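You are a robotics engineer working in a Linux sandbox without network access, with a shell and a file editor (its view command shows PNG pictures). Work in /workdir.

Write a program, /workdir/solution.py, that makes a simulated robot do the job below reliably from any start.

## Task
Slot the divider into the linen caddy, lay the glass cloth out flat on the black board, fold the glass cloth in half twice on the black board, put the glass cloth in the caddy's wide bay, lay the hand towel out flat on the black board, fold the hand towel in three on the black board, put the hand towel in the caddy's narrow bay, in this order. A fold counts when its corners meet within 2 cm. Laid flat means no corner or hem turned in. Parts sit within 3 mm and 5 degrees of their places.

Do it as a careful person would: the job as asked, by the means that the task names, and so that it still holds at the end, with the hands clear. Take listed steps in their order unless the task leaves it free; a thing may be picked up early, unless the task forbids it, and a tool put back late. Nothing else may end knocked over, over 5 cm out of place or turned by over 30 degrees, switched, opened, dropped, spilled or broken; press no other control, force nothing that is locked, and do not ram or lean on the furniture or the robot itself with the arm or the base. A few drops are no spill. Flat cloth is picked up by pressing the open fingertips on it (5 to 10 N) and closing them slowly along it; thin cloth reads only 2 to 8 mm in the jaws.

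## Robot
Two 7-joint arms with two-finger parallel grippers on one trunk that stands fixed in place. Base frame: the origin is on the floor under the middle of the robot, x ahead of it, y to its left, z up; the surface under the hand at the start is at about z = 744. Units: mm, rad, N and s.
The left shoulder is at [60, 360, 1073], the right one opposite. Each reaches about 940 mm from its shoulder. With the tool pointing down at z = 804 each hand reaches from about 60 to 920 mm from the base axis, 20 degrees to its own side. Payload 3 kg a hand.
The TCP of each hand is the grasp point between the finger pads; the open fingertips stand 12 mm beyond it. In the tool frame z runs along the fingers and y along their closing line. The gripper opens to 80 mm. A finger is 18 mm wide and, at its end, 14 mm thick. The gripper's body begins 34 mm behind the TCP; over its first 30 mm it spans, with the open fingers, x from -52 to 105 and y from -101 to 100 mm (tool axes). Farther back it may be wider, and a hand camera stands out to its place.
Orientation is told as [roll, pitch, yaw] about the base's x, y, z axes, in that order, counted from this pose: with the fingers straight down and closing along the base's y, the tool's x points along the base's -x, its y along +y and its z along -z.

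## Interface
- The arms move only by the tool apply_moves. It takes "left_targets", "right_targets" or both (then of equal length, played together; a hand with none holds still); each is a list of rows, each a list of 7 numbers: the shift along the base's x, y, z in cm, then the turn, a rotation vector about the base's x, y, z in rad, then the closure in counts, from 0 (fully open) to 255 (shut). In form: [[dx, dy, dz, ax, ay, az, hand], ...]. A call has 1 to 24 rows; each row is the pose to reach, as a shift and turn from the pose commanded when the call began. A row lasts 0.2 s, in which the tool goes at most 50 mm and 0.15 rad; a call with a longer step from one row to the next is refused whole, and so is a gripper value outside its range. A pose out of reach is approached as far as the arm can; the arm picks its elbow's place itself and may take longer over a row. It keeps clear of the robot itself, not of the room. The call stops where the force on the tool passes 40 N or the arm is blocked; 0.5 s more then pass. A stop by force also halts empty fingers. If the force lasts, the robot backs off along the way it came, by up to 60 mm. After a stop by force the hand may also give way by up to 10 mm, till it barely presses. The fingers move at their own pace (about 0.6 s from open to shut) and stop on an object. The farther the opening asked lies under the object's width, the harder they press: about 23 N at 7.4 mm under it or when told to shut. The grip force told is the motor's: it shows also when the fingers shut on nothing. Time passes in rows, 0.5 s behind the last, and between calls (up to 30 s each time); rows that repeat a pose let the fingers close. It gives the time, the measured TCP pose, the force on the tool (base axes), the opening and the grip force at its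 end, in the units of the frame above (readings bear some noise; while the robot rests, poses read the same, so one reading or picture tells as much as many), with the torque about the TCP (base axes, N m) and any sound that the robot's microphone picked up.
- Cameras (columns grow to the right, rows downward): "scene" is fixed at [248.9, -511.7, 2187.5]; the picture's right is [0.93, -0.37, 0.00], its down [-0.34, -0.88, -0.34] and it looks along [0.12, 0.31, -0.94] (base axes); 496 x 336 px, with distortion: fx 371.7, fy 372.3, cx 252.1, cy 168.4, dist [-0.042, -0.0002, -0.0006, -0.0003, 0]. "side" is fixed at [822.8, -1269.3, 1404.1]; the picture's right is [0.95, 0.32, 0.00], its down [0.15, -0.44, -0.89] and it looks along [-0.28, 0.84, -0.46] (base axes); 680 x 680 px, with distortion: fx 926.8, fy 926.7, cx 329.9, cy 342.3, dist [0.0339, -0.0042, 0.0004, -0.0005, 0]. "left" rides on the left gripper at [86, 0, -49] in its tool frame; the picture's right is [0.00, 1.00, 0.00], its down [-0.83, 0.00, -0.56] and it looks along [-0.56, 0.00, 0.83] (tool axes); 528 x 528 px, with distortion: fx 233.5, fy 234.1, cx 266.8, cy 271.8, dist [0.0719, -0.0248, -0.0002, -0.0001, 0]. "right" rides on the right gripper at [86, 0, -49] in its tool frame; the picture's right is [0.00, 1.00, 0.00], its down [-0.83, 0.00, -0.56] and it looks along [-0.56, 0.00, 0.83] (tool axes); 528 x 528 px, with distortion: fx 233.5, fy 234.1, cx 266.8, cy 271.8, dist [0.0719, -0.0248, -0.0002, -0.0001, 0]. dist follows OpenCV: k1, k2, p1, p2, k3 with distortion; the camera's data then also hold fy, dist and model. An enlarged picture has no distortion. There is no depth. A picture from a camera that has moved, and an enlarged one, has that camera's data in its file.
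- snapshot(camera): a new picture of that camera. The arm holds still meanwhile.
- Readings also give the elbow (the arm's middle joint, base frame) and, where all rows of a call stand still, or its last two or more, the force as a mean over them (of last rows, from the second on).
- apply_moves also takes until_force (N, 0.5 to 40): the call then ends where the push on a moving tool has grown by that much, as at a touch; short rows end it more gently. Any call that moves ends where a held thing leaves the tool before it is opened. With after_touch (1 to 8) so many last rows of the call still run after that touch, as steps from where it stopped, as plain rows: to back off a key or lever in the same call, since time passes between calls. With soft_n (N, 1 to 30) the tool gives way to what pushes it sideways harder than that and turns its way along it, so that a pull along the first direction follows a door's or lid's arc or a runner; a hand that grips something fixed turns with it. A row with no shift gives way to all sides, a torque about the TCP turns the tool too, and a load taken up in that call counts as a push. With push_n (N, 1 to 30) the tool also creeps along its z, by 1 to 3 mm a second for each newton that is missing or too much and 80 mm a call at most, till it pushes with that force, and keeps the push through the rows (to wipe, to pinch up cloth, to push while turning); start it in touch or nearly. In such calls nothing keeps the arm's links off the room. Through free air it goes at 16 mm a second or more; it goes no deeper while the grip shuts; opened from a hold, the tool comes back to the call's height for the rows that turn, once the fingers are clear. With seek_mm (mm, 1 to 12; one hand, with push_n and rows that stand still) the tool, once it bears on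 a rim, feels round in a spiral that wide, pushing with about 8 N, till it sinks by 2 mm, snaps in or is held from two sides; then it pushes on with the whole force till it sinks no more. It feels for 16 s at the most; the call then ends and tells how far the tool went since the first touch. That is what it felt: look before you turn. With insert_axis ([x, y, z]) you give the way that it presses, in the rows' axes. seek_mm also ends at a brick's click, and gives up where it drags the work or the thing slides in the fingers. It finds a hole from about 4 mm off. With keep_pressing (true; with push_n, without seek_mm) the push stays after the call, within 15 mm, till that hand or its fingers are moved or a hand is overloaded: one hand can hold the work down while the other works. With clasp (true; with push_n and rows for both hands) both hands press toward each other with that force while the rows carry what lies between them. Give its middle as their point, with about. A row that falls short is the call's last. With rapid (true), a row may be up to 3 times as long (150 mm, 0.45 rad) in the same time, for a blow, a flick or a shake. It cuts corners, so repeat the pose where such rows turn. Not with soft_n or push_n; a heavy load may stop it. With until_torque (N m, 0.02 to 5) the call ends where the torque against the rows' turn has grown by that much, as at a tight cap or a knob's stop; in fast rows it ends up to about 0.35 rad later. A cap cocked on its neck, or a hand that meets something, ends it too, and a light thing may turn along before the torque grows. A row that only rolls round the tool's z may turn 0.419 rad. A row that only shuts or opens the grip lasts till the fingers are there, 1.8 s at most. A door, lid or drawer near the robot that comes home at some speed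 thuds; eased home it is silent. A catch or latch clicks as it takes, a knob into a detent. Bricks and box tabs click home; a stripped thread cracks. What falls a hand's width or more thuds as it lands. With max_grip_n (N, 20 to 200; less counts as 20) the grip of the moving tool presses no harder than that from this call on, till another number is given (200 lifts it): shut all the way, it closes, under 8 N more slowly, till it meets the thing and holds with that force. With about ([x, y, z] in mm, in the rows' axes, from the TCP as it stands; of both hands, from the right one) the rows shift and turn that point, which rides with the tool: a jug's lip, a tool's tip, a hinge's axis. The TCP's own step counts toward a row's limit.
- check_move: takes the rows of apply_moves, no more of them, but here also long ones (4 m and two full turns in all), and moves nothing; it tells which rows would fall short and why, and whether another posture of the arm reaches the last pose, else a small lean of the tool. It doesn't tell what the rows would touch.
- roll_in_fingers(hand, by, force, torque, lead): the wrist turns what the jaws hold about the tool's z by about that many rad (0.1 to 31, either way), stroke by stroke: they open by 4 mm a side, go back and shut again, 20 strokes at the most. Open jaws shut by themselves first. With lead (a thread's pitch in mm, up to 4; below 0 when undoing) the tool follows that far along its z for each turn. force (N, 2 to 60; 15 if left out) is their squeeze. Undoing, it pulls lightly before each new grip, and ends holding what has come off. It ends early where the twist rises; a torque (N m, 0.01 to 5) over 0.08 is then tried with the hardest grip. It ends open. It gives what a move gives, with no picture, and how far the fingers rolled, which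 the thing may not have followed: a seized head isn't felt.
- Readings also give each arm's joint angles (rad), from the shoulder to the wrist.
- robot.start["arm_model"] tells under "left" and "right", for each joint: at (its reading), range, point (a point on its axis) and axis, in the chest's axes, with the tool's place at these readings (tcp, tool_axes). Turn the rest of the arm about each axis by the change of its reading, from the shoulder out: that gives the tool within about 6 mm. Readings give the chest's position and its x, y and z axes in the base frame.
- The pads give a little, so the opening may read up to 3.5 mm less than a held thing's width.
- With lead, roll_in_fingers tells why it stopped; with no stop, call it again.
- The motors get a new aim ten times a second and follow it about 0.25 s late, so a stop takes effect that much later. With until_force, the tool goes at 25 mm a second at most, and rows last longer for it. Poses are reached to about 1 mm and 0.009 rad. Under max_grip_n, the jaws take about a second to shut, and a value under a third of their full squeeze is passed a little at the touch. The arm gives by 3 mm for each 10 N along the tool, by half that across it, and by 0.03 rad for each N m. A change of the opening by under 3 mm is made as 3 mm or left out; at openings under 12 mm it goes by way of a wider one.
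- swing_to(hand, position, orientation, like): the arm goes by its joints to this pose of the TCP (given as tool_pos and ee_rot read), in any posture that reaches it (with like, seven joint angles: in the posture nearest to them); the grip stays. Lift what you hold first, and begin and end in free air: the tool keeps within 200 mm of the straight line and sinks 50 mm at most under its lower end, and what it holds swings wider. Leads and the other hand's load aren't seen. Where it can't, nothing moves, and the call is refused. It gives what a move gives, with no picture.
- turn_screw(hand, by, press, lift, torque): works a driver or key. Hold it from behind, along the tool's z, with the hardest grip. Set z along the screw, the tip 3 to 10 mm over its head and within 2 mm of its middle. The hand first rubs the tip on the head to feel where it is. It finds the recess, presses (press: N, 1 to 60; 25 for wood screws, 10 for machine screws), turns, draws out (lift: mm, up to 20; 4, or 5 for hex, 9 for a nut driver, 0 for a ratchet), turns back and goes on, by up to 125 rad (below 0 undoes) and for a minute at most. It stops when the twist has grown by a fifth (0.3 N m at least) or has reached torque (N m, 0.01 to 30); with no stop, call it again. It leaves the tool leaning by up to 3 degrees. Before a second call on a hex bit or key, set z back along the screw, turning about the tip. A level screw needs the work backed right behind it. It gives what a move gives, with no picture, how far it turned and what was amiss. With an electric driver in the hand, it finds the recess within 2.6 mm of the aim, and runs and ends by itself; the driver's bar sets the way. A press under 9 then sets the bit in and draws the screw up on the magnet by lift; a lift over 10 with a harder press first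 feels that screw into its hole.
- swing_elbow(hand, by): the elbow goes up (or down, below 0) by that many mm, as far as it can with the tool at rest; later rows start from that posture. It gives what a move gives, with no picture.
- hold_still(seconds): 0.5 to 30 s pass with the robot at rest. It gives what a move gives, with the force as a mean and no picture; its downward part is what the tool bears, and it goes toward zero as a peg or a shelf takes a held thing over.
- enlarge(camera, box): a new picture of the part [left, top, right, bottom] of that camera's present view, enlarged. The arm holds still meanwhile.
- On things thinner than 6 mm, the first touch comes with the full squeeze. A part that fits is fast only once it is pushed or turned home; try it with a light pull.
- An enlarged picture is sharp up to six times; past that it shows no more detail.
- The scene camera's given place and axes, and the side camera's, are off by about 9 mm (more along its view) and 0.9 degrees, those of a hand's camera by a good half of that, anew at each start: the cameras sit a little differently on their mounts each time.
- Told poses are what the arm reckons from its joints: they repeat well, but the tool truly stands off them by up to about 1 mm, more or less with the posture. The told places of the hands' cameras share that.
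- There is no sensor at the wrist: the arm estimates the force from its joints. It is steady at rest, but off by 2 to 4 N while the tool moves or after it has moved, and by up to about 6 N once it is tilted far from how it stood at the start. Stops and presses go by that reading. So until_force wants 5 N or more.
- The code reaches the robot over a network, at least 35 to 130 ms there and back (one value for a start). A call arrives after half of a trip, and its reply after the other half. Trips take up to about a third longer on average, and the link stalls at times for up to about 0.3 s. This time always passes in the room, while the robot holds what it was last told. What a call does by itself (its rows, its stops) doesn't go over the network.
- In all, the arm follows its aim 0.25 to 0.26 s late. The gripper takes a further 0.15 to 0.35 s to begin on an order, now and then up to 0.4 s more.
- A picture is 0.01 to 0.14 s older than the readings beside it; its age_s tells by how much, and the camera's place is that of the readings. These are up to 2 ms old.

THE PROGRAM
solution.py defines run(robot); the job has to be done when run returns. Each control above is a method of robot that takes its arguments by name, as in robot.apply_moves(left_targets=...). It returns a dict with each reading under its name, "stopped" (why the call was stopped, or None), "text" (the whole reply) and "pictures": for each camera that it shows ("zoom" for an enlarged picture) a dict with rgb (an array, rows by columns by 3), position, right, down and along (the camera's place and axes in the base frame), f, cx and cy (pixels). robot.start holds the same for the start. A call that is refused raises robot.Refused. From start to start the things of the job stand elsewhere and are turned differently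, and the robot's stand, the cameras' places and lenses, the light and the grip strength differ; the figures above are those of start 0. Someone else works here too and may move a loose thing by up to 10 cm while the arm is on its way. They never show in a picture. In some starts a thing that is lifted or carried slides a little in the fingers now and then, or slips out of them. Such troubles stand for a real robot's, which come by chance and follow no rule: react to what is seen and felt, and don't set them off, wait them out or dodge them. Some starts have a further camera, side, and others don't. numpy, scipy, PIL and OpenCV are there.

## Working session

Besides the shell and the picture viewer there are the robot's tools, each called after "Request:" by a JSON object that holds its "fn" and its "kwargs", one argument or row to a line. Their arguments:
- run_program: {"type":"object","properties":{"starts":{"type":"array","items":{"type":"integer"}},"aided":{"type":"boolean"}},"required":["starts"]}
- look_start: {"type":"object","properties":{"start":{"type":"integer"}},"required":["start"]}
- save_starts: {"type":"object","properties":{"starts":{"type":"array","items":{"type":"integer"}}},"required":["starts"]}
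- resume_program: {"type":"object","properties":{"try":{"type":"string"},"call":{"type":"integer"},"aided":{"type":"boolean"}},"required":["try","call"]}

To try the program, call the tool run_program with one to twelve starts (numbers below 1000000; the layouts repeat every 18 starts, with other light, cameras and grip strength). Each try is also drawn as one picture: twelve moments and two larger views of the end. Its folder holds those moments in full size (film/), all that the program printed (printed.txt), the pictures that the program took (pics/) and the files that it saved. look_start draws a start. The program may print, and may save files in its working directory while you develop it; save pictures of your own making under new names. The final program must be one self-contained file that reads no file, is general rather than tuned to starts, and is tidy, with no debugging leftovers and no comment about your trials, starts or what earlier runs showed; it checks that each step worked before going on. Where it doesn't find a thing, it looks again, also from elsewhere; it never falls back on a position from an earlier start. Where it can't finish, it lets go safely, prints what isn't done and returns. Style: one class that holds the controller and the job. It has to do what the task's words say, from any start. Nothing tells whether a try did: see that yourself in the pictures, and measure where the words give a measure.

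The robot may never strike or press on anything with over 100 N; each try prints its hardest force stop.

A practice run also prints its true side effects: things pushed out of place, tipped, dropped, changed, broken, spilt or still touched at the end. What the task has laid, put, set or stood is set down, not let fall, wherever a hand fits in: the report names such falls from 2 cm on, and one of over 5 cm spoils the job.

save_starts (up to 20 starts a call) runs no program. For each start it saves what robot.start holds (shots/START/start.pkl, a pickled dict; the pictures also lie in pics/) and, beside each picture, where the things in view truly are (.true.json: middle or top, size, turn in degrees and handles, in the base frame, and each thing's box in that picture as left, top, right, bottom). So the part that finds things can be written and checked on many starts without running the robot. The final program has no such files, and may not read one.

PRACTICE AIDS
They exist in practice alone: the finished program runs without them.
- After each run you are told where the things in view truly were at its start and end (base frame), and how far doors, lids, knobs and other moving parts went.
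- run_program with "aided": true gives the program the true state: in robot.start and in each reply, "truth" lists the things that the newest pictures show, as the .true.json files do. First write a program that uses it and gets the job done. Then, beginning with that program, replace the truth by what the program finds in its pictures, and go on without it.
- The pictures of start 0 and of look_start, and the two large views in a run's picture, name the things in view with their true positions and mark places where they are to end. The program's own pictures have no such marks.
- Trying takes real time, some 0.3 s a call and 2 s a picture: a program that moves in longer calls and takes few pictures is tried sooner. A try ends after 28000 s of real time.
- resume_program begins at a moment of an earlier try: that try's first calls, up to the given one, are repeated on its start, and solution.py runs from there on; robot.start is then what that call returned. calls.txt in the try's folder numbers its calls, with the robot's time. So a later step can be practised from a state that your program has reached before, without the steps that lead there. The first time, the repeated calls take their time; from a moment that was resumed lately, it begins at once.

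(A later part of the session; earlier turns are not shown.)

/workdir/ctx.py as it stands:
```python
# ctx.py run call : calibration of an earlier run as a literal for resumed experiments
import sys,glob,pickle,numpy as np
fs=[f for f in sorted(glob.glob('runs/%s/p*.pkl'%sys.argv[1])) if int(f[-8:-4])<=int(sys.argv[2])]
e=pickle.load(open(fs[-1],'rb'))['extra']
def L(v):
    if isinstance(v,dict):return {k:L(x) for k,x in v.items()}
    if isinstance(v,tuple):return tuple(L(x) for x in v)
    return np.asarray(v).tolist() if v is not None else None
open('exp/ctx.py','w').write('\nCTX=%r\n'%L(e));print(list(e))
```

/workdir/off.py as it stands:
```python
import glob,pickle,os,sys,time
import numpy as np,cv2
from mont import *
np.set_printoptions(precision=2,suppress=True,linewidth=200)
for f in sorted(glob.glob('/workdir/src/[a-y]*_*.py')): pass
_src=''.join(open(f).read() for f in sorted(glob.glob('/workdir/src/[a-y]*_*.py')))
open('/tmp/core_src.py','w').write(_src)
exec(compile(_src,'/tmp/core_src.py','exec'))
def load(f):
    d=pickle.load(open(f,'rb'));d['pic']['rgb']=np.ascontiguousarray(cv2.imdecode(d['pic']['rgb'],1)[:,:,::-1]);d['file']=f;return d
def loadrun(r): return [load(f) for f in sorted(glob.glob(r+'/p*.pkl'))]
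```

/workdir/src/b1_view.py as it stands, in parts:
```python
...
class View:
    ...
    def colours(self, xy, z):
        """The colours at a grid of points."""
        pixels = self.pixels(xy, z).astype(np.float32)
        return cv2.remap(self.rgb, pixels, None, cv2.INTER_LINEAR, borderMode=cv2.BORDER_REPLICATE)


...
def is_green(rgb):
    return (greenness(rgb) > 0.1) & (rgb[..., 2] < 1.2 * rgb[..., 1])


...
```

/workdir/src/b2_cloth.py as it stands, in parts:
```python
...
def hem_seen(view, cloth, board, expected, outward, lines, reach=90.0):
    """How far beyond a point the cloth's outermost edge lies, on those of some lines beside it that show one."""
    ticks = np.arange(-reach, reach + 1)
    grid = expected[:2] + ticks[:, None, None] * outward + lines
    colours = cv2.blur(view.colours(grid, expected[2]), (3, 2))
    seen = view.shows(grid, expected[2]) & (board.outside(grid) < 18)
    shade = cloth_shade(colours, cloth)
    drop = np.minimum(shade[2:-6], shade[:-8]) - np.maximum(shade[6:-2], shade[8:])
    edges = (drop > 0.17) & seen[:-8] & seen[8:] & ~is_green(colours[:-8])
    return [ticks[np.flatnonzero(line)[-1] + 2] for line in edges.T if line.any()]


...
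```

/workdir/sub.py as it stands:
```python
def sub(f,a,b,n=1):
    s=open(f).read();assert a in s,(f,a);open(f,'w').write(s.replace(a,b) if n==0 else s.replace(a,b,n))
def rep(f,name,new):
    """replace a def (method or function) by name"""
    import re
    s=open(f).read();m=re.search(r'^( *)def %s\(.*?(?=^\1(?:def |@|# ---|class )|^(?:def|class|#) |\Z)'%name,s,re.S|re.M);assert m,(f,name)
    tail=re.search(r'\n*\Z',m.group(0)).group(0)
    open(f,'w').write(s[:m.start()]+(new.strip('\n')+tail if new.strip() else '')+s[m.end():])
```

```bash
cd /workdir && cat src/f_spread.py src/i_job.py src/z_run.py src/dev.py exp/e19.py; cat mk.sh v.sh l.sh lg.sh
```

```text
    # ------------------------------------------------------------------ spreading

    def room(self, xy, overhang=25.0):
        """How far points are from the caddy, the other cloth and from hanging too far over the table's edge."""
        gaps = [overhang - self.table.outside(xy), self.caddy.outside(xy)]
        return np.min(gaps + [self.heap.outside(xy)] if self.heap else gaps, axis=0)

    def strain(self, hand, xy):
        """How far points on the table lie outside the ring in which a hand works upright."""
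        span = np.linalg.norm(xy - self.shoulder[hand][:2], axis=-1)
        return np.maximum(span - 760, 0) + np.maximum(305 - span, 0)

    def pair_strain(self, left, right):
        """The same for both hands at once, and how far each is in the way of the other's arm."""
        total = 0.0
        for hand, own, other in (("left", left, right), ("right", right, left)):
            arm = own - self.shoulder[hand][:2]
            wrist = own - 220 * arm / np.linalg.norm(arm, axis=-1, keepdims=True)
            total += self.strain(hand, own) + 0.5 * np.maximum(190 - np.linalg.norm(other - wrist, axis=-1), 0)
        return total

    def plan_place(self, depth, width):
        """Where to lay a sheet: its first side leads away from the robot, and each hand reaches its two corners.

        Laid lengthwise it has to fit the board; laid crosswise, one of its ends should suit both hands.
        """
        ticks = np.arange(-200, 201, 5.0)
        middles = self.board.world(np.stack(np.meshgrid(ticks, ticks), -1).reshape(-1, 1, 2))
        best = None
        for turned in np.arange(-14, 17) * 0.05:
            sheet = Frame(np.zeros(2), self.board.yaw + turned, np.array([depth, width]))
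            corners = middles + sheet.corners()
            grips = middles + sheet._replace(size=sheet.size - (16, 2 * HEM_INSET)).corners()
            rim = np.concatenate([corners, (corners + np.roll(corners, 1, axis=1)) / 2], axis=1)
            overhang = self.board.outside(corners)
            room = np.concatenate([self.room(rim), self.room(corners[:, ::3] - 60 * sheet.axes[0], np.inf) + 30], axis=1)
            strain = np.concatenate([self.strain("right", grips[:, :2]), self.strain("left", grips[:, 2:])], axis=1)
            cost = ((strain ** 2).sum(axis=1) / 80 + 0.3 * np.maximum(60 - room, 0).max(axis=1)
                    + 0.03 * np.linalg.norm(middles[:, 0] - self.board.middle, axis=1))
            if depth > width:
                cost += (0.02 * np.maximum(overhang + 35, 0) ** 2 + 10 * np.maximum(overhang + 18, 0)).sum(axis=1)
                cost += 30 * abs(turned - 0.05) + 3 * np.maximum(np.abs(self.board.local(corners[:, ::3])[..., 1]) - 175, 0).sum(axis=1)
            else:
                cost += 0.002 * (np.maximum(overhang + 25, 0) ** 2).sum(axis=1) + 2 * np.maximum(50 - room, 0).sum(axis=1)
                cost += np.min([self.pair_strain(grips[:, a], grips[:, a ^ 1]) for a in range(4)], axis=0) + 8 * abs(turned)
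            if best is None or cost.min() < best[0]:
                best = cost.min(), sheet._replace(middle=middles[np.argmin(cost), 0])
        return best[1]

    def plan_trail(self, hand, length):
        """Where one hand starts and ends drawing the cloth out, so that each end comes to lie by one hand."""
        ticks = np.arange(-300, 301, 20.0)
        middles = self.board.world(np.stack(np.meshgrid(ticks, ticks), -1).reshape(-1, 1, 2))
        best = None
        for turned in np.arange(0, 8) * 0.1:
            way = SIDE[hand] * normal_of(heading(self.board.yaw + turned))
            line = middles + np.linspace(-length / 2, length / 2, 7)[:, None] * way
            start = line[:, 0] - 70 * way
            cost = (self.strain(hand, line[:, -1]) + self.strain(OTHER[hand], line[:, 0])
                    + 3 * np.maximum(np.linalg.norm(start - self.shoulder[hand][:2], axis=1) - 840, 0)
                    + np.maximum(150 - self.room(line), 0).sum(axis=1) / 2 + np.maximum(50 - self.room(start), 0)
                    + 0.2 * np.linalg.norm(middles[:, 0] - self.board.middle, axis=1) + 20 * turned)
            k = np.argmin(cost)
            if best is None or cost[k] < best[0]:
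                best = cost[k], start[k], line[k, -1]
        return best[1:]

    def set_down(self, hands, away=(0.0, 0.0)):
        """Lower what the hands still hold to the table, then let go."""
        if any(self.holds(h) and self.tcp(h)[2] > BOARD_Z + 60 for h in hands):
            self.move([{h: Pose(at_height(self.tcp(h), RIM_Z - 10)) for h in hands}], 35.0)
        self.let_go(hands, away)

    def trail(self, cloth, hand):
        """Lift the cloth by the tip that a hand holds and draw it out, so that a corner trails; returns where to."""
        length = np.hypot(cloth.long, cloth.short) - 20
        start, end = self.plan_trail(hand, length)
        top, pose = BOARD_Z + length + 20, self.pose(hand)
        twist = np.clip(pose.yaw - self.bearing(hand, pose.at), -1.2, 1.2)
        points = [at_height(0.8 * pose.at[:2] + 0.2 * start, top - 100), at_height(start, top), at_height(start, top - 40),
                  at_height(end + 0.15 * (start - end), BOARD_Z + 70), at_height(end, BOARD_Z + 22)]
        self.move([{hand: Pose(at, self.bearing(hand, at) + twist)} for at in points], 42.0)
        self.set_down([hand], 15 * unit(end - start))
        return end + unit(start - end) * length / 2

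    def fetch(self, cloth, outline):
        """Take a cloth out of the caddy by the part that is farthest from its edges and the walls; returns where to."""
        hand, ring = self.hand_for(self.caddy.middle), outline.points.astype(np.float32)
        spots = [bay.world(np.array(share) * (bay.size / 2 - (75, 25))) for bay in map(self.bay, (GLASS_CLOTH, HAND_TOWEL))
                 for share in product(np.linspace(-1, 1, 7), repeat=2)]
        nips = {hand: Nip(max(spots, key=lambda xy: cv2.pointPolygonTest(ring, xy.tolist(), True)), self.caddy.axes[0], 70.0)}
        for _, poses in sorted(self.pinch_stances(nips, 10.0), key=lambda option: option[0])[:1]:
            if not self.travel(self.over(nips, poses, 90)) and self.pinch(nips, poses, 40.0, 160 * UP):
                return self.trail(cloth, hand)
        return outline.middle

    def plan_single(self, cloth, outline, tips):
        """How one hand best takes the tip that is likeliest a corner: the tip, its nip and the pose."""
        options = [((0.4 + tip.square + 0.5 * (tip.angle < 1.3) + 0.003 * np.linalg.norm(tip.at - outline.middle))
                    * np.exp(-0.3 * tip.misses - 0.25 * cost - 0.03 * abs(poses[hand].yaw - self.bearing(hand, tip.at))
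                             - 0.002 * self.strain(hand, self.board.middle)), [tip], {hand: nip}, poses)
                   for tip in tips for nip in self.nips(cloth, outline, tip) for hand in HANDS
                   for cost, poses in self.pinch_stances({hand: nip}, cloth.layer)]
        if not options:
            raise Trouble("no part of the %s can be pinched" % cloth.name)
        return max(options, key=lambda option: option[0])[1:]

    def held_stance(self, points, yaws):
        """A stance for hands that hold cloth, with yaws as near to the wanted ones as the wrists allow."""
        twists = {h: SIDE[h] * (yaws[h] - self.bearing(h, points[h])) for h in points}
        return self.stance(points, {h: yaws[h] + SIDE[h] * (np.clip(twists[h], YAW_RANGE[0] + 0.05, YAW_RANGE[1] - 0.05) - twists[h])
                                    for h in points})

    def plan_hang(self, poses, stretch, place):
        """The stages from two pinches up till the cloth hangs free, those that lay it on a place, and their cost.

        It is laid away from the robot, and dragged a little as it touches, which turns its lowest hem out.
        """
        first = {h: fingertips(poses[h])[:2] for h in HANDS}
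        centre, across = (first["left"] + first["right"]) / 2, first["left"] - first["right"]
        swing = wrap(place.yaw + np.pi / 2 - angle_of(across))
        drop, end = place.size[0] - HEM_LIP, place.size[0] / 2 - HEM_LIP

        def stage(middle, z, share=1.0):
            half = (np.linalg.norm(across) + share * stretch) / 2 * heading(angle_of(across) + share * swing)
            return self.held_stance({h: at_height(middle + SIDE[h] * half, BOARD_Z + z) for h in HANDS},
                                    {h: poses[h].yaw + share * swing for h in HANDS})

        for drag in (100.0, 75.0, 50.0, 30.0, 10.0):
            touch = end - drop - drag - 10
            start = place.world([(touch - 25, SIDE[h] * place.size[1] / 2) for h in HANDS])
            if (start[:, 0].min() > 215 and all(np.linalg.norm(xy - self.shoulder[h][:2]) > 240 for h, xy in zip(HANDS, start))
                    and stage(start.mean(axis=0), drop + 30) and stage(place.world((touch, 0)), drop)):
                break
        up = [stage(centre + share * (start.mean(axis=0) - centre), rise * (drop + 30), share)
              for share, rise in ((0.0, 0.25), (0.15, 0.65), (0.4, 0.9), (0.7, 1.0), (1.0, 1.0))]
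        down = [stage(place.world((x, 0)), z)
                for x, z in ((touch, drop), (touch + 45 + drag, drop - 45), (end - 40, HEM_FOOT + 28), (end, HEM_FOOT))]
        if not all(up + down):
            return None, None, np.inf
        wrung = max(abs(poses[h].yaw + swing - last[h].yaw) for h in HANDS for last in down)
        return up, down, 1.5 * wrung + 0.3 * abs(swing) + (100 - drag) / 200

    def plan_pair(self, cloth, outline, tips, length, place):
        """How to hang the cloth by two tips that are at most a length apart, and lay it on a place; or None."""
        choices = []
        for left, right in (tips, tips[::-1]):
            across = unit(left.at - right.at)
            if abs(wrap(angle_of(across) - np.pi / 2)) < 2.0:
                choices += [({"left": a, "right": b}, across) for a in self.nips(cloth, outline, left, -across)
                            for b in self.nips(cloth, outline, right, across)]
        slack = np.clip(length - np.linalg.norm(tips[0].at - tips[1].at), 0, 15)
        best = None
        for nips, across in sorted(choices, key=lambda choice: sum(nip.cost for nip in choice[0].values())):
            if best and sum(nip.cost for nip in nips.values()) > best.cost - 0.3:
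                break
            gathered = sum(0.3 * nip.opening * abs(nip.closing @ across) for nip in nips.values())
            for cost, poses in self.pinch_stances(nips, cloth.layer):
                if best is None or cost < best.cost:
                    up, down, awkward = self.plan_hang(poses, slack - gathered, place)
                    cost += awkward + max(60 - self.arm_gap(poses), 0) / 40
                    if up and (best is None or cost < best.cost):
                        best = Hang(cost, tips, nips, poses, up, down, place)
        return best

    def hang_out(self, cloth, plan):
        """Lift the cloth by the two tips that the hands hold and lay it down; returns where it is then."""
        if not self.move(plan.up) and all(map(self.holds, HANDS)):
            self.dbg("taut")
            self.move(plan.down, 34.0)
        holding = [h for h in HANDS if self.holds(h)]
        if len(holding) == 1 and self.tcp(holding[0])[2] > TRAVEL_Z:
            self.move([{OTHER[holding[0]]: self.rest_pose(OTHER[holding[0]])}])
            return self.trail(cloth, holding[0])
        way = plan.place.axes[0]
        where = (self.tcp("left") + self.tcp("right"))[:2] / 2 - 0.45 * plan.place.size[0] * way
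        self.log("laid", plan.place, [(self.width(h), np.linalg.norm(self.pose(h).lean)) for h in HANDS])
        if self.tcp("left")[2] < RIM_Z and all(abs(self.axes(h)[:2, 1] @ way) > 0.85 and self.width(h) < 2 * cloth.layer for h in HANDS):
            self.lay_hem(HANDS, way)
        else:
            self.move([self.shifted(HANDS, at_height(10 * way, -10))])
            self.set_down(HANDS, 12 * way)
        return where if holding else None

    def flat_corners(self, cloth, outline):
        """The cloth's corners if it lies flat with all its corners and hems out, else None."""
        corners, blunt = outline.corners(self.board.yaw)
        sides = side_lengths(corners)
        errors = sides - np.roll([cloth.long, cloth.short] * 2, int(sides[0] < sides[1]))
        skew = np.linalg.norm(corners[0] - corners[2]) - np.linalg.norm(corners[1] - corners[3])
        self.log("flat?", errors, skew, blunt, outline.strays(corners), outline.area / cloth.long / cloth.short, self.board.outside(outline.points).max())
        if (-16 < errors.min() and errors.max() < 18 and abs(skew) < 20 and blunt < 7 and outline.strays(corners) < 18
                and outline.area > 0.95 * cloth.long * cloth.short):
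            return corners
        return None

    def likely_hems(self, cloth, outline, tips):
        """Pairs of tips that a whole, uncovered hem seems to join: (likelihood, the two tips, the hem's length)."""
        oblong = outline.area > 0.72 * cloth.long * cloth.short

        def corner_like(tip):
            least = 0.6 if tip.angle < 1.4 else 0.35 if tip.angle < 1.8 else 0.25 if oblong else 0.08
            return (least + (1 - least) * tip.square) * np.exp(-0.3 * tip.misses)

        for one, two in combinations(tips, 2):
            for length in (cloth.short, cloth.long):
                error = np.linalg.norm(one.at - two.at) - length
                leeway = 20 if error > 0 else 14 + 24 * (2 - one.square - two.square)
                odds = corner_like(one) * corner_like(two) * np.exp(-(error / leeway) ** 2)
                if odds > 0.02:
                    shown = trace_edge(outline.view, one.at, two.at, BOARD_Z + cloth.layer, 8)[1]
                    odds *= np.exp(-np.sum(~shown) / 6)
                    if odds > (0.02 if oblong else 0.1):
                        yield odds, (one, two), length

    def best_hang(self, cloth, outline, pairs):
        """The most promising way to hang the cloth, of pairs as likely_hems gives them; or None."""
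        places, best = {}, (0.0, None)
        for odds, tips, length in sorted(pairs, key=lambda pair: -pair[0]):
            if odds > best[0]:
                if length not in places:
                    places[length] = self.plan_place(cloth.long if length == cloth.short else cloth.short, min(length, cloth.long + 50))
                plan = self.plan_pair(cloth, outline, tips, length, places[length])
                self.log("option", odds, [t.at for t in tips], length, plan and plan.cost)
                if plan and odds * np.exp(-0.15 * plan.cost) > best[0]:
                    best = odds * np.exp(-0.15 * plan.cost), plan
        return best[1]

    def spread(self, cloth, near=None):
        """Lay a cloth out flat on the board, where it can be folded; returns the plan of the first fold.

        A heap is drawn out by one tip and then stretched between its two ends, which bares a hem. Hung by the
        corners of a bare hem, the cloth falls open; the last time, that is a short hem.
        """
        shunned, held, trailed, most_open, stalled = [], [], False, 0.0, 0
        for attempt in range(self.tries):
            outline = self.find_cloth(cloth, near)
            corners = self.flat_corners(cloth, outline)
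            tips = [tip._replace(misses=count_near(shunned, tip.at)) for tip in outline.tips() if self.caddy.outside(tip.at) > 15]
            if not tips or self.caddy.outside(outline.middle) < 0:
                near, trailed, most_open = self.fetch(cloth, outline), True, 0.0
                continue
            self.dbg("look", outline=outline.points, tips=[(t.at, unit(t.edges[0] + t.edges[1]), t.square) for t in tips], cloth=cloth.name)
            if corners is not None and self.board.outside(outline.points).max() < 0:
                plan = self.plan_first_fold(cloth, corners)
                if plan:
                    return plan
            share = outline.area / (cloth.long * cloth.short)
            stalled = 0 if share > min(1.05 * most_open, 0.8) else stalled + 1
            most_open = max(most_open, share)
            pairs = [(odds * 0.5 ** ((length == cloth.long) + sum(count_near(held, tip.at) for tip in pair)), pair, length)
                     for odds, pair, length in self.likely_hems(cloth, outline, tips) if stalled < 2]
            if trailed:
                ends = sorted(combinations(tips, 2), key=lambda p: -np.linalg.norm(p[0].at - p[1].at) - 25 * (p[0].square + p[1].square))
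                pairs += [(odds, pair, np.hypot(cloth.long, cloth.short)) for odds, pair in zip((0.2, 0.12), ends)]
            hang = self.best_hang(cloth, outline, pairs)
            tried, nips, poses = hang[1:4] if hang else self.plan_single(cloth, outline, tips)
            self.dbg("pair", nips={h: tuple(n) for h, n in nips.items()})
            if self.travel(self.over(nips, poses, 70)) or not self.pinch(nips, poses, 4.0 if share > 0.7 else 9.0,
                                                                         (30 if hang else 100) * UP):
                shunned, near = shunned + [tip.at for tip in tried], outline.middle
            elif hang:
                shunned, held, near, trailed = [], hang.place.corners()[1:3], self.hang_out(cloth, hang), False
            else:
                shunned, held, near, trailed, most_open = [], [], self.trail(cloth, *nips), True, 0.0
        raise Trouble("the %s would not lie flat" % cloth.name)

    # ------------------------------------------------------------------ the job

    def release(self):
        """Set down on the board whatever a hand still holds, and open both hands."""
        for hand in filter(self.holds, HANDS):
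            if self.tcp(hand)[2] > TRAVEL_Z and not self.holds(OTHER[hand]):
                self.move([{hand: Pose(at_height(self.board.world((-60, 60 * SIDE[hand])), self.tcp(hand)[2]))}], 35.0)
        self.set_down(HANDS)

    def put_away(self, cloth, done):
        """Spread, fold and stow a cloth, beginning anew if a step has gone wrong; done counts the steps that hold."""
        near, before = None, len(done)
        for attempt in range(self.rounds):
            del done[before:]
            try:
                first = self.spread(cloth, near)
                done.append("spread")
                near = first.after.middle
                if self.fold(cloth, first, cloth.layer, attempt % 3 < 2):
                    packet, side = self.fold_again(cloth, first)
                    done.append("folded")
                    self.stow(cloth, packet, side)
                    done.append("stowed")
                    return
            except (Trouble, self.robot.Refused) as trouble:
                self.log("TROUBLE", trouble)
                near = None
                self.release()
        raise Trouble("the %s has been tried %d times" % (cloth.name, attempt + 1))

    def work(self):
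        done = []
        try:
            self.find_workplace()
            self.fit_divider()
            done.append("fitted")
            for cloth in (GLASS_CLOTH, HAND_TOWEL):
                self.heap = None
                self.put_away(cloth, done)
            self.travel({})
        except (Trouble, self.robot.Refused) as trouble:
            print("Stopped because %s. Not done: %s." % (trouble, "; ".join(STEPS[len(done):])))
            self.release()
            self.travel({})


def run(robot):
    LinenJob(robot).work()

import time, pickle, traceback, json
SX=[565.0,598.6,427.3,406.1,672.8,473.4,507.5,462.2,483.9,519.6,600.4,652.7,624.2,567.9,403.9,617.8,408.6,547.0]
np.set_printoptions(precision=1,suppress=True,linewidth=200)
class Spy:
    def __init__(s,robot):
        s.r=robot;s.start=robot.start;s.Refused=robot.Refused;s.truth={};s.n=0;s.t0=time.time();s.t=robot.start.get('time_s',0);s.f=open('log.txt','w');s.g=open('texts.txt','w');s.last=robot.start;s.note(robot.start)
    def note(s,o):
        for x in o.get('truth') or []: s.truth[x['name']]=x
        if 'time_s' in o: s.t=o['time_s'];s.last=o
    def log(s,*a): print('[%d %.0f|%.0f]'%(s.n,s.t,time.time()-s.t0),*a,file=s.f,flush=True)
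    def __getattr__(s,name):
        def call(**kw):
            o=getattr(s.r,name)(**kw);s.n+=1;s.note(o)
            print('#',s.n,name,{k:(v if 'targets' not in k else (len(v),np.round(v[-1],2).tolist())) for k,v in kw.items()},'\n',o['text'],file=s.g,flush=True)
            for n in('glass cloth','hand towel'):
                if n in s.truth: print('T',n,s.truth[n]['own_corners'],file=s.g,flush=True)
            if o.get('stopped'): s.log('STOPPED',o['stopped'])
            for c,p in (o.get('pictures') or {}).items():
                q=dict(p);q['rgb']=cv2.imencode('.png',p['rgb'][:,:,::-1])[1]
                pickle.dump(dict(pic=q,cam=kw.get('camera'),truth=s.truth,state={k:v for k,v in s.last.items() if k not in('pictures','truth','text','arm_model')},extra=s.extra()),open('p%04d.pkl'%s.n,'wb'))
            return o
        return call
class Dev(LinenJob):
    def __init__(s,robot):
        spy=Spy(robot);spy.extra=lambda:{k:(tuple(v) if isinstance(v,tuple) else v) for k,v in vars(s).items() if k in('mount','board','caddy','table','slot','tint','heap')}
        if 'arm_model' not in robot.start:
            spy.start=dict(robot.hold_still(seconds=.5));spy.note(spy.start);spy.start['arm_model']={h:{'point':[[60,360*SIDE[h],0]]} for h in HANDS}
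        super().__init__(spy);s.log=spy.log;s.T=spy.truth
        s.k=int(np.argmin(np.abs(np.array(SX)-spy.start['left_tool_pos'][0])))
    fine=False;tries=7;rounds=3;leeway=40;cur='glass cloth';sidepics=()
    def dbg(s,tag,**kw):
        if tag in('tilted','opened','stroked'):
            if not s.fine:return
            s.robot.snapshot(camera='left')
        t=s.T.get(s.cur)
        s.log('DBG',tag,{k:(round(v,2) if isinstance(v,float) else v) for k,v in kw.items() if k not in('outline','tips','nips','cloth','corners')},*( (np.array(t['own_corners']).astype(int).tolist(),t['lies_open']) if t else ()))
        pickle.dump(dict(tag=tag,n=s.robot.n,truth=t,**kw),open('d%04d_%s.pkl'%(s.robot.n,tag.replace(' ','_')),'wb'))
        if tag in s.sidepics:
            hs=[h for h in HANDS if s.opening[h]==0] or HANDS;c=np.mean([s.tcp(h) for h in hs],0)
            s.zoom(c-[0,0,(c[2]-BOARD_Z)/4],max(130,.6*(c[2]-BOARD_Z),np.linalg.norm(s.tcp(hs[0])-c)+50))
    def put_away(s,c,d): s.cur=c.name;return super().put_away(c,d)
    def restore(s):
        for k,v in CTX.items():
            if isinstance(v,tuple): v=Frame(np.array(v[0]),v[1],np.array(v[2]))
            elif isinstance(v,dict): v={a:np.array(b) for a,b in v.items()}
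            setattr(s,k,v)
        s.tint=s.tint or {c:np.ones(3) for c in('left','right','scene')};s.slot=s.slot or 23.
        for h in HANDS:
            s.opening[h]=0. if s.width(h)<16 else s.width(h)
    def zoom(s,at,r=110,cam='side'):
        try:
            if not hasattr(s,'sv'): s.sv=View(s.robot.snapshot(camera=cam)['pictures'][cam])
            s.enlarged(cam,s.sv,np.array([at[:2],at[:2]]),np.array([at[2]-r*.6,at[2]+r*.3]),r)
        except Exception: pass
    def jaws(s,hs=HANDS,r=95):
        for h in hs: s.robot.enlarge(camera=h,box=[264-r,375-r,264+r,375+r])
    def own(s,n): return np.array(s.T[n]['own_corners'])
def run(robot):
    j=Exp(robot)
    try: j.main()
    except Exception: j.log('EXC',traceback.format_exc())
    j.log('END')
def _see(s,tag,pic=True):
    if not pic: s.robot.snapshot(camera='scene')
    else:
        hs=s.watch;c=np.mean([s.tcp(h) for h in hs],0);s.zoom(at_height(c,min(c[2],790)),70 if len(hs)==1 else np.linalg.norm(s.tcp(hs[0])-c)+30)
    s.dbg('see',what=tag,at=[fingertips(s.pose(h)).round() for h in HANDS])
Dev.see=_see;Dev.watch=HANDS
VAR=10
class Exp(Dev):
    sidepics=('carry','peeled');tries=1;rounds=2
    def main(s):
        s.restore();c=(GLASS_CLOTH,HAND_TOWEL)[VAR//10];s.cur=c.name
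        if VAR//10: s.heap=None
        if VAR%10==0: return s.put_away(c,[])
        o=s.find_cloth(c,s.board.middle,380.);P=Frame.around(o.points);P=P.facing(P.yaw+np.pi/2*np.argmax(P.size))
        if P.local(s.own(c.name).mean(0))[0]<0:P=P.facing(P.yaw+np.pi)
        s.stow(c,P,np.sign(P.local(s.own(c.name).mean(0))[1]))
#!/bin/bash
# mk.sh exp  -> dev build ; mk.sh -> final
cd /workdir
if [ -n "$1" ]; then cat src/[a-y]*_*.py src/dev.py exp/ctx.py exp/$1.py > solution.py; else cat src/[a-z]*_*.py > solution.py; fi
python3 -m py_compile solution.py; date
#!/bin/bash
sed -i "s/^VAR=.*/VAR=$2/" exp/$1.py; ./mk.sh $1
#!/bin/bash
cat runs/$1/log.txt | sed -E 's/np.float64//g; s/array//g; s/([0-9]\.[0-9]{2})[0-9]+/\1/g; s/[()]//g; s/ +/ /g; s/, /,/g' | tr -d "'" | grep -vE "${2:-first fold}" | cut -c1-${3:-220}
#!/bin/bash
# lg.sh run pattern width
for d in $(ls -d /workdir/runs/$1 | sort -V); do echo "== $(basename $d)"; grep -E -e "$2" $d/log.txt | sed 's/array//g; s/np.float64//g; s/Frame//g; s/  */ /g; s/\(\.[0-9][0-9]\)[0-9]*/\1/g; s/(\[/[/g; s/\])/]/g' | cut -c1-${3:-160}; done
```

```bash
cd /workdir && cat > /tmp/p.py <<'EOF'
from sub import *
A,B,C,D,E,F,G,H,I=['src/'+n+'.py' for n in 'a_head b2_cloth c_motion d_look e_pinch f_spread g_fold h_stow i_job'.split()]
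sub(B,'''    drop = np.minimum(shade[2:-6], shade[:-8]) - np.maximum(shade[6:-2], shade[8:])
    edges = (drop > 0.17) & seen[:-8] & seen[8:] & ~is_green(colours[:-8])
''','''    inner, outer = np.minimum(shade[2:-6], shade[:-8]), np.maximum(shade[6:-2], shade[8:])
    edges = (inner > np.maximum(outer + 0.17, 0)) & seen[:-8] & seen[8:] & ~is_green(colours[:-8])
''')
EOF
PYTHONPATH=. python3 /tmp/p.py && echo APPLIED && ./v.sh e19 10 && head -c 600 exp/ctx.py
```

```text
APPLIED
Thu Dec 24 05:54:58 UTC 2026

CTX={'mount': {'left': [-4.454154776575511, 1.113399934510272, -5.548193125912338, 0.0001893073617764824, -0.009430642025849492, 0.004651852948319278], 'right': [-1.7666394926674749, -1.5921309976419884, -3.702478217871513, 0.006355798281519385, 0.008313088342392147, 0.00966787645472343]}, 'tint': {'left': [0.9198932647705078, 1.0249015092849731, 1.0669924020767212], 'right': [0.9349568486213684, 1.0216766595840454, 1.0508079528808594], 'scene': [0.9772564768791199, 1.0047972202301025, 1.018847107887268]}, 'table': ([742.4754363914017, -87.616240889668], -0.0005011265112882428, [699.821594238
```

Request:
{"fn": "resume_program", "kwargs": {
  "try": "022_start19",
  "call": 96,
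  "aided": true
}}

```text
start 19: the program ran to its end; ended at 315 s after 132 calls; force stops 0; side effects: none; picture: runs/043_start19/film.png
truly, at the start (base frame, mm): divider middle [819.0, -449.0, 766.0], turned -4.0 degrees; glass cloth middle [584.0, 359.0, 769.0], its own corners [[599.0, 344.0, 741.0], [591.0, 248.0, 748.0], [627.0, 354.0, 741.0], [517.0, 497.0, 741.0]], 17% lying open; black board top [675.0, -22.0, 744.0], turned -90.0 degrees; caddy's wide bay top [580.0, -536.0, 746.0], turned -90.0 degrees; hand towel middle [802.0, 304.0, 761.0], its own corners [[829.0, 296.0, 743.0], [851.0, 204.0, 771.0], [877.0, 267.0, 758.0], [822.0, 449.0, 749.0]], 32% lying open; caddy's narrow bay top [580.0, -351.0, 746.0], turned -90.0 degrees; linen caddy middle [580.0, -455.0, 767.0], turned -90.0 degrees
truly, at the end (base frame, mm): divider middle [580.0, -432.0, 772.0], turned -90.0 degrees; glass cloth middle [584.0, 359.0, 769.0], its own corners [[599.0, 344.0, 741.0], [591.0, 248.0, 748.0], [627.0, 354.0, 741.0], [517.0, 497.0, 741.0]], 17% lying open; black board top [675.0, -22.0, 744.0], turned -90.0 degrees; caddy's wide bay top [580.0, -536.0, 746.0], turned -90.0 degrees; hand towel middle [576.0, -351.0, 756.0], its own corners [[715.0, -394.0, 754.0], [470.0, -407.0, 765.0], [442.0, -325.0, 759.0], [689.0, -313.0, 756.0]], 38% lying open; caddy's narrow bay top [579.0, -351.0, 746.0], turned -90.0 degrees; linen caddy middle [579.0, -455.0, 767.0], turned -90.0 degrees
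```

```bash
cd /workdir && ./l.sh '043*'
```

```text
[5 164|12] flat? [ 6.8 -7.6 6.2 7.5] 0.88 5.11 4.44 1.02 -13.07
[5 164|12] DBG look {} [[435,136,752],[431,-110,747],[784,-108,753],[783,125,747]] 1.0
[8 168|20] DBG fold hover {seen: [[-4.0,0.0],[-5.0,-1.0]]} [[435,136,752],[431,-110,747],[784,-108,753],[783,125,747]] 1.0
[10 172|34] pinched [left,True,3.21,2.9,27.8,6.9,right,True,2.61,3.4,28.0,7.3]
[11 173|39] lifted [2.6,3.1]
[14 175|52] DBG fold top {seen: [[-3.0,-13.0],[-10.0,-8.5]],far: {left: [443.2,138.4,747.7],right: [ 438. ,-113.1,747.7]},way: [-1.,0.],across: [0.,1.]} [[452,126,753],[457,-120,747],[679,-111,861],[684,127,862]] 0.67
[17 177|63] DBG fold top {seen: [[0.0,-2.0],[1.0,2.0]],far: {left: [446. ,127.6,747.7],right: [ 447.9,-124. ,747.7]},way: [-1.,0.],across: [0.,1.]} [[452,126,753],[457,-120,747],[616,-122,790],[614,120,790]] 0.67
[18 178|68] DBG fold down {at: [[597.7,114.4,765.7],[ 598. ,-114.7,765.5]],way: [-1.,0.],w: [2.6,3.1]} [[452,126,753],[457,-120,747],[598,-123,776],[598,122,777]] 0.66
[25 188|102] DBG look {sides: [225.3,248.5,227.6,257.8],blunt: 2.68} [[451,127,753],[451,-118,747],[553,-124,754],[557,121,757]] 0.65
[25 188|102] misses [32.3 27.6] [239.2 252.2] [225.3 248.5 227.6 257.8]
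[28 191|108] DBG fold hover {seen: [[0.0,1.0],[1.0,1.0]]} [[451,127,753],[451,-118,747],[553,-124,754],[557,121,757]] 0.65
[30 195|122] pinched [left,True,3.61,3.9,28.4,5.9,right,True,2.61,2.6,27.6,6.5]
[31 196|128] lifted [3.9,2.6]
[34 198|141] DBG fold top {seen: [[3.0,-1.0],[0.0,3.5]],far: {left: [665.5,128.2,753.2],right: [ 665.9,-129.6,753.2]},way: [ 1.,-0.],across: [0.,1.]} [[554,124,853],[553,-118,851],[544,-124,760],[558,119,773]] 0.35
[37 200|154] DBG fold top {seen: [[-3.0,2.0],[-2.0,-1.0]],far: {left: [668.5,129.4,753.2],right: [ 665.9,-128.4,753.2]},way: [ 1.,-0.],across: [0.,1.]} [[622,125,789],[619,-119,786],[554,-125,766],[571,120,767]] 0.32
[38 201|159] DBG fold down {at: [[632.6,118.8,766. ],[ 631.2,-114.4,765.6]],way: [ 1.,-0.],w: [3.9,2.6]} [[634,126,776],[631,-118,772],[562,-124,770],[583,120,766]] 0.32
[45 211|194] DBG look {sides: [116.7,261.3,115.9,276.7],blunt: 8.27} [[698,115,765],[673,-127,765],[586,-124,769],[610,120,767]] 0.32
[45 211|194] misses [4.3 5.8] [113.2 259.9] [116.7 261.3 115.9 276.7]
[47 214|200] caddy Framemiddle=[ 578.2,-455.8],yaw=0.00,size=[306.,374.] [[25,25],[20,20]]
[50 217|206] DBG look {sides: [277.9,116.5,262. ,115.5],blunt: 9.31} [[698,115,765],[673,-127,765],[586,-124,769],[610,120,767]] 0.32
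[52 220|211] DBG pair {seen: [[-4.0,-2.0],[-5.0,6.0]]} [[698,115,765],[673,-127,765],[586,-124,769],[610,120,767]] 0.32
[54 224|225] pinched [right,True,8.32,4.7,27.7,7.5]
[55 225|229] lifted [4.4]
[56 225|231] DBG peeled {lying: 39,w: 4.4} [[699,98,765],[672,-114,815],[594,-125,799],[610,103,767]] 0.3
[66 234|264] DBG look {sides: [270.9,119.8,259.4,114.8],blunt: 6.82} [[699,72,765],[670,-169,764],[578,-165,765],[611,79,767]] 0.32
[68 238|270] DBG pair {seen: [[-3.0,7.5],[-2.0,-1.0]]} [[699,72,765],[670,-169,764],[578,-165,765],[611,79,767]] 0.32
[70 243|281] pinched [right,True,10.87,7.0,28.0,8.6]
[71 244|285] lifted [5.7]
[72 244|286] DBG peeled {lying: 35,w: 5.7} [[695,67,805],[670,-155,764],[578,-150,765],[615,69,800]] 0.29
[81 251|307] DBG look {sides: [276.6,119.5,257.1,111. ],blunt: 9.67} [[702,112,767],[672,-128,765],[580,-124,765],[615,118,769]] 0.32
[83 254|310] DBG pair {seen: [[-0.5,0.0],[-4.0,8.0]]} [[702,112,767],[672,-128,765],[580,-124,765],[615,118,769]] 0.32
[85 259|320] pinched [right,True,7.87,6.0,28.0,6.4]
[86 260|323] lifted [4.7]
[87 260|325] DBG peeled {lying: 42,w: 4.7} [[700,98,767],[667,-96,823],[594,-129,794],[613,103,769]] 0.32
[96 268|346] DBG look {sides: [264.4,123.2,260.6,111.6],blunt: 5.41} [[707,70,767],[667,-172,766],[574,-161,760],[620,79,769]] 0.33
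[98 272|350] DBG pair {seen: [[-1.5,8.0],[-1.0,-2.0]]} [[707,70,767],[667,-172,766],[574,-161,760],[620,79,769]] 0.33
[100 277|360] pinched [right,True,8.45,4.4,17.7,6.3]
[101 279|365] lifted [3.1]
[102 279|367] DBG peeled {lying: 44,w: 3.1} [[702,63,805],[670,-153,765],[576,-146,760],[633,70,794]] 0.32
[111 288|406] DBG look {sides: [273.3,123.4,251.5,140.1],blunt: 8.67} [[701,139,751],[672,-104,766],[574,-98,760],[630,142,765]] 0.37
[113 290|410] DBG pair {seen: [[2.0,-11.0],[1.0,5.0]]} [[701,139,751],[672,-104,766],[574,-98,760],[630,142,765]] 0.37
[115 294|424] pinched [right,True,9.13,6.2,27.3,8.3]
[116 295|428] lifted [4.7]
[117 295|430] DBG peeled {lying: 19,w: 4.7} [[699,121,752],[675,-89,813],[588,-101,806],[627,124,763]] 0.35
[121 302|459] DBG carry {w: 4.7,shift: [-0.8,-1.7],support: [[15,2],[0,20]]} [[747,-388,844],[718,-398,1087],[688,-318,1088],[725,-313,845]] 0.13
[123 308|488] DBG carry {w: 4.7} [[722,-387,781],[490,-397,782],[465,-320,781],[692,-311,756]] 0.37
[130 314|513] caddy Framemiddle=[ 578.2,-455.6],yaw=0.00,size=[306.,374.] [[25,25],[20,20]]
[132 315|516] DBG stowed {over: 0.46,size: [280.7,133.3],was: [262.3,131.4],area: 0.99} [[715,-394,754],[470,-407,765],[442,-325,759],[689,-313,756]] 0.38
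[132 315|516] END
```

```bash
cd /workdir && cat pv.py pk.py; ls runs/043_start19/ | head -80 | tr '\n' ' '
```

```text
from off import *
# pv.py cols size cam(s) run [lo hi]: raw pictures
ims=[];lab=[]
S=int(sys.argv[2]);lo,hi=(int(sys.argv[5]),int(sys.argv[6])) if len(sys.argv)>5 else (0,9999)
for run in sorted(glob.glob('runs/'+sys.argv[4])):
    for f in sorted(glob.glob(run+'/p*.pkl')):
        if not lo<=int(f[-8:-4])<=hi:continue
        p=load(f)
        if p['cam'] not in sys.argv[3]:continue
        im=p['pic']['rgb'];im=np.clip(im*(110/im.mean()),0,255).astype(np.uint8)
        ims.append(cv2.resize(im,None,fx=S/max(im.shape),fy=S/max(im.shape),interpolation=cv2.INTER_AREA));lab.append(run.split('start')[-1]+':'+f[-8:-4].lstrip('0'))
save('view/a.png',montage(ims,int(sys.argv[1]),1,lab));print(len(ims))
from off import *
# pk.py cols size run:n,n,n run:n ...
ims=[];lab=[];S=int(sys.argv[2])
for a in sys.argv[3:]:
    r,ns=a.split(':')
    for n in ns.split(','):
        fs=[f for f in sorted(glob.glob(glob.glob('runs/'+r+('' if 'start' in r else '_*'))[0]+'/p*.pkl')) if int(f[-8:-4])<=int(n)]
        im=load(fs[-1])['pic']['rgb'];im=(255*(im/255.)**.75).astype(np.uint8)
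        ims.append(cv2.resize(im,None,fx=S/max(im.shape),fy=S/max(im.shape),interpolation=cv2.INTER_AREA));lab.append(r.replace('_start','/')+':'+n)
save('view/a.png',montage(ims,int(sys.argv[1]),1,lab))
calls.txt d0005_look.pkl d0008_fold_hover.pkl d0014_fold_top.pkl d0017_fold_top.pkl d0018_fold_down.pkl d0025_look.pkl d0028_fold_hover.pkl d0034_fold_top.pkl d0037_fold_top.pkl d0038_fold_down.pkl d0045_look.pkl d0050_look.pkl d0052_pair.pkl d0056_peeled.pkl d0066_look.pkl d0068_pair.pkl d0072_peeled.pkl d0081_look.pkl d0083_pair.pkl d0087_peeled.pkl d0096_look.pkl d0098_pair.pkl d0102_peeled.pkl d0111_look.pkl d0113_pair.pkl d0117_peeled.pkl d0121_carry.pkl d0123_carry.pkl d0132_stowed.pkl film film.png log.txt p0002.pkl p0004.pkl p0005.pkl p0007.pkl p0008.pkl p0013.pkl p0014.pkl p0016.pkl p0017.pkl p0024.pkl p0025.pkl p0027.pkl p0028.pkl p0033.pkl p0034.pkl p0036.pkl p0037.pkl p0044.pkl p0045.pkl p0047.pkl p0049.pkl p0050.pkl p0052.pkl p0056.pkl p0057.pkl p0058.pkl p0065.pkl p0066.pkl p0068.pkl p0072.pkl p0073.pkl p0080.pkl p0081.pkl p0083.pkl p0087.pkl p0088.pkl p0095.pkl p0096.pkl p0098.pkl p0102.pkl p0103.pkl p0110.pkl p0111.pkl p0113.pkl p0117.pkl p0118.pkl p0121.pkl 
```

```bash
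cd /workdir && python3 pk.py 4 380 043:25,45,56,58,72,73,117,118,122,124,132,111
```

```text
(no output)
```

View /workdir/view/a.png

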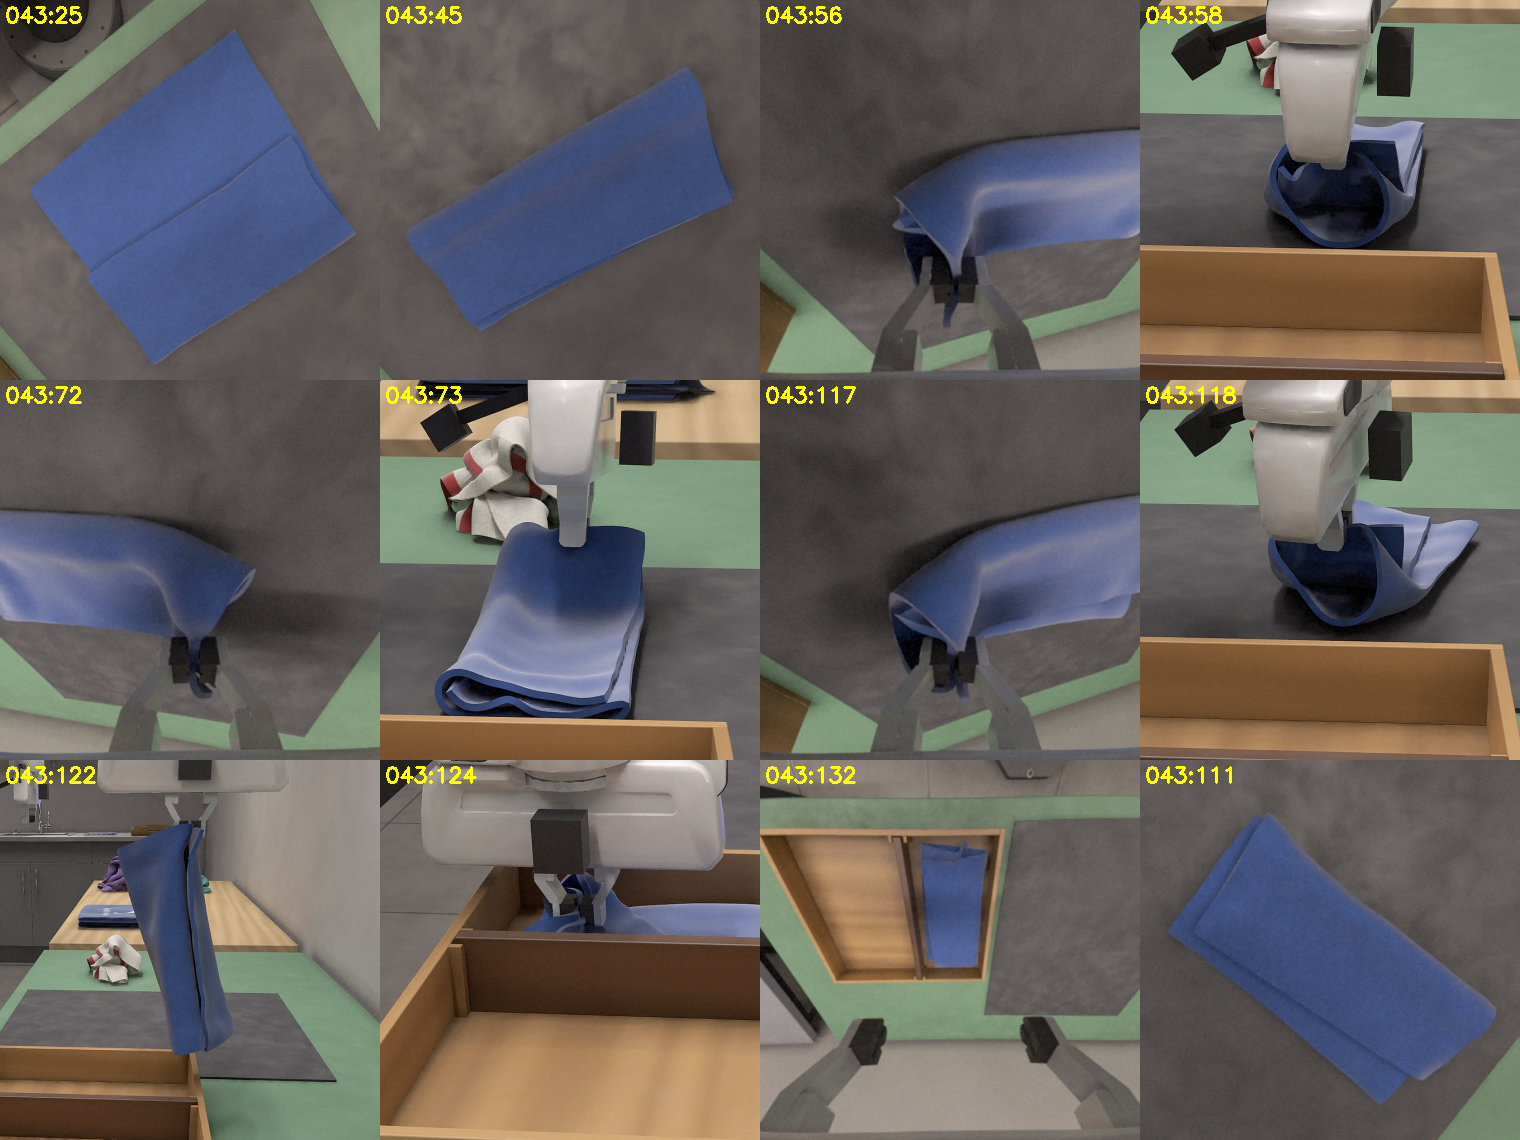

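```bash
cd /workdir; cat exp/e18.py; cat exp/e17.py | head -60
```

```text
VAR=1
class Exp(Dev):
    fine=False;watch=['right']
    def packet(s,c,near):
        o=s.find_cloth(c,near,300.);P=Frame.around(o.points);P=P.facing(P.yaw+np.pi/2*np.argmax(P.size));s.dbg('look',outline=o.points,size=P.size)
        k=P.local(s.own(c.name).mean(0));out=P.axes[0]*np.sign(k[0])
        loc=P.local(o.points);return P,out,P.middle+out*(loc[np.abs(loc[:,1])<12,0]*np.sign(k[0])).max()
    def main(s):
        global PINCH_PUSH
        s.restore();c=(GLASS_CLOTH,HAND_TOWEL)[VAR//100];s.cur=c.name;h='right';v=VAR%100
        trials=[[(60,6,.045,9)]*4,[(30,22,.09,7),(30,22,.11,7),(26,18,.12,7)]][v];near=s.board.middle
        for bite,gap,dip,PINCH_PUSH in trials:
            P,out,edge=s.packet(c,near);near=P.middle
            if v==1:
                goal=s.board.world((-110,228));way=s.board.axes[1];swing=wrap(angle_of(way)-angle_of(out));mid=goal-way*np.linalg.norm(edge-P.middle)
                nips={h:Nip(P.middle,-out,80.,0.,0.)};poses=min(s.pinch_stances(nips,4.),key=lambda o:abs(o[1][h].yaw+swing/2-.6))[1];yaw=poses[h].yaw
                s.travel(s.over(nips,poses,70));s.move([s.over(nips,poses,8)],30.)
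                s.grip([h],[80.]*6,push_n=3.);s.log('pressed',fingertips(s.pose(h)),s.force(h))
                s.move([{h:Pose(at_height(mid,s.tcp(h)[2]-.5),yaw+swing,80.,np.zeros(3))}],20.);s.log('slid',fingertips(s.pose(h)),s.force(h))
                s.move([s.shifted([h],100*UP)]);P,out,edge=s.packet(c,mid);near=mid;s.log('overhang',s.board.outside(edge))
            nip=Nip.at_edge(edge,-out,bite,0,gap)._replace(dip=dip);nips={h:nip}
            poses=min(s.pinch_stances(nips,4.),key=lambda o:abs(o[1][h].yaw-.3))[1];yaw=poses[h].yaw
            s.travel(s.over(nips,poses,70));s.log('TRIAL',bite,gap,dip,PINCH_PUSH)
            if not s.pinch(nips,poses,7.,at_height(-16*out,50)): continue
            s.zoom(s.tcp(h)-[0,0,30],75);s.robot.snapshot(camera=h);s.dbg('see',w=s.width(h))
            S=lambda a,z,**k:{h:s.stance({h:at_height(nip.at+a*out,BOARD_Z+z)},{h:yaw})[h]._replace(**k)}
            s.move([S(-60,110)],25.);s.dbg('see',w=s.width(h))
            if v==0:
                s.move([S(10,8)],20.);s.grip([h],[0,0,0],push_n=3.);s.zoom(s.tcp(h),75);z=fingertips(s.pose(h))[2]-BOARD_Z-.5
                s.move([S(10-d/2,z,opening=7+d) for d in(12,24,36,48,60)],20.);s.zoom(s.tcp(h),75);s.move([s.shifted([h],100*UP)])
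            else:
                s.move([S(-20,22)],20.);s.lay_hem([h],out)
        s.find_cloth(c,P.middle,300.);s.dbg('end')
VAR=2
class Exp(Dev):
    fine=False;watch=['right']
    def main(s):
        global PINCH_PUSH
        s.restore();c=(GLASS_CLOTH,HAND_TOWEL)[VAR//100];s.cur=c.name;h='right';v=VAR%100
        trials=[[(32,14,.07,7),(32,6,.10,10),(32,6,.07,15),(45,6,.06,10),(60,6,.045,9)],[(60,6,.045,9),(72,6,.035,9),(72,6,.02,9),(60,6,.03,14),(50,6,.04,14),(72,6,.05,7)],[(30,6,.085,9),(26,6,.10,9),(34,6,.075,12),(30,6,.12,9)]][v]
        for bite,gap,dip,PINCH_PUSH in trials:
            o=s.find_cloth(c,s.board.middle if 'P' not in dir() else P.middle,300.);P=Frame.around(o.points);P=P.facing(P.yaw+np.pi/2*np.argmax(P.size));s.dbg('look',outline=o.points,size=P.size)
            k=P.local(s.own(c.name).mean(0))*(-1 if v==2 else 1);out=P.axes[0]*np.sign(k[0]);L=P.size[0]
            loc=P.local(o.points);edge=P.middle+out*(loc[np.abs(loc[:,1])<12,0]*np.sign(k[0])).max()
            nip=Nip.at_edge(edge,-out,bite,0,gap)._replace(dip=dip);nips={h:nip}
            poses=min(s.pinch_stances(nips,4.),key=lambda o:abs(o[1][h].yaw-.3))[1];yaw=poses[h].yaw
            s.travel(s.over(nips,poses,70));s.log('TRIAL',bite,gap,dip,PINCH_PUSH)
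            if not s.pinch(nips,poses,7.,at_height(-16*out,50)): continue
            s.zoom(s.tcp(h)-[0,0,30],75);s.robot.snapshot(camera=h);s.dbg('see',w=s.width(h))
            s.move([s.stance({h:at_height(nip.at-60*out,BOARD_Z+110)},{h:yaw})],25.);s.zoom(s.tcp(h)-[0,0,50],95);s.dbg('see',w=s.width(h))
            s.move([s.stance({h:at_height(nip.at-20*out,BOARD_Z+22)},{h:yaw})],20.)
            s.lay_hem([h],out)
        s.find_cloth(c,P.middle,300.);s.dbg('end')
```

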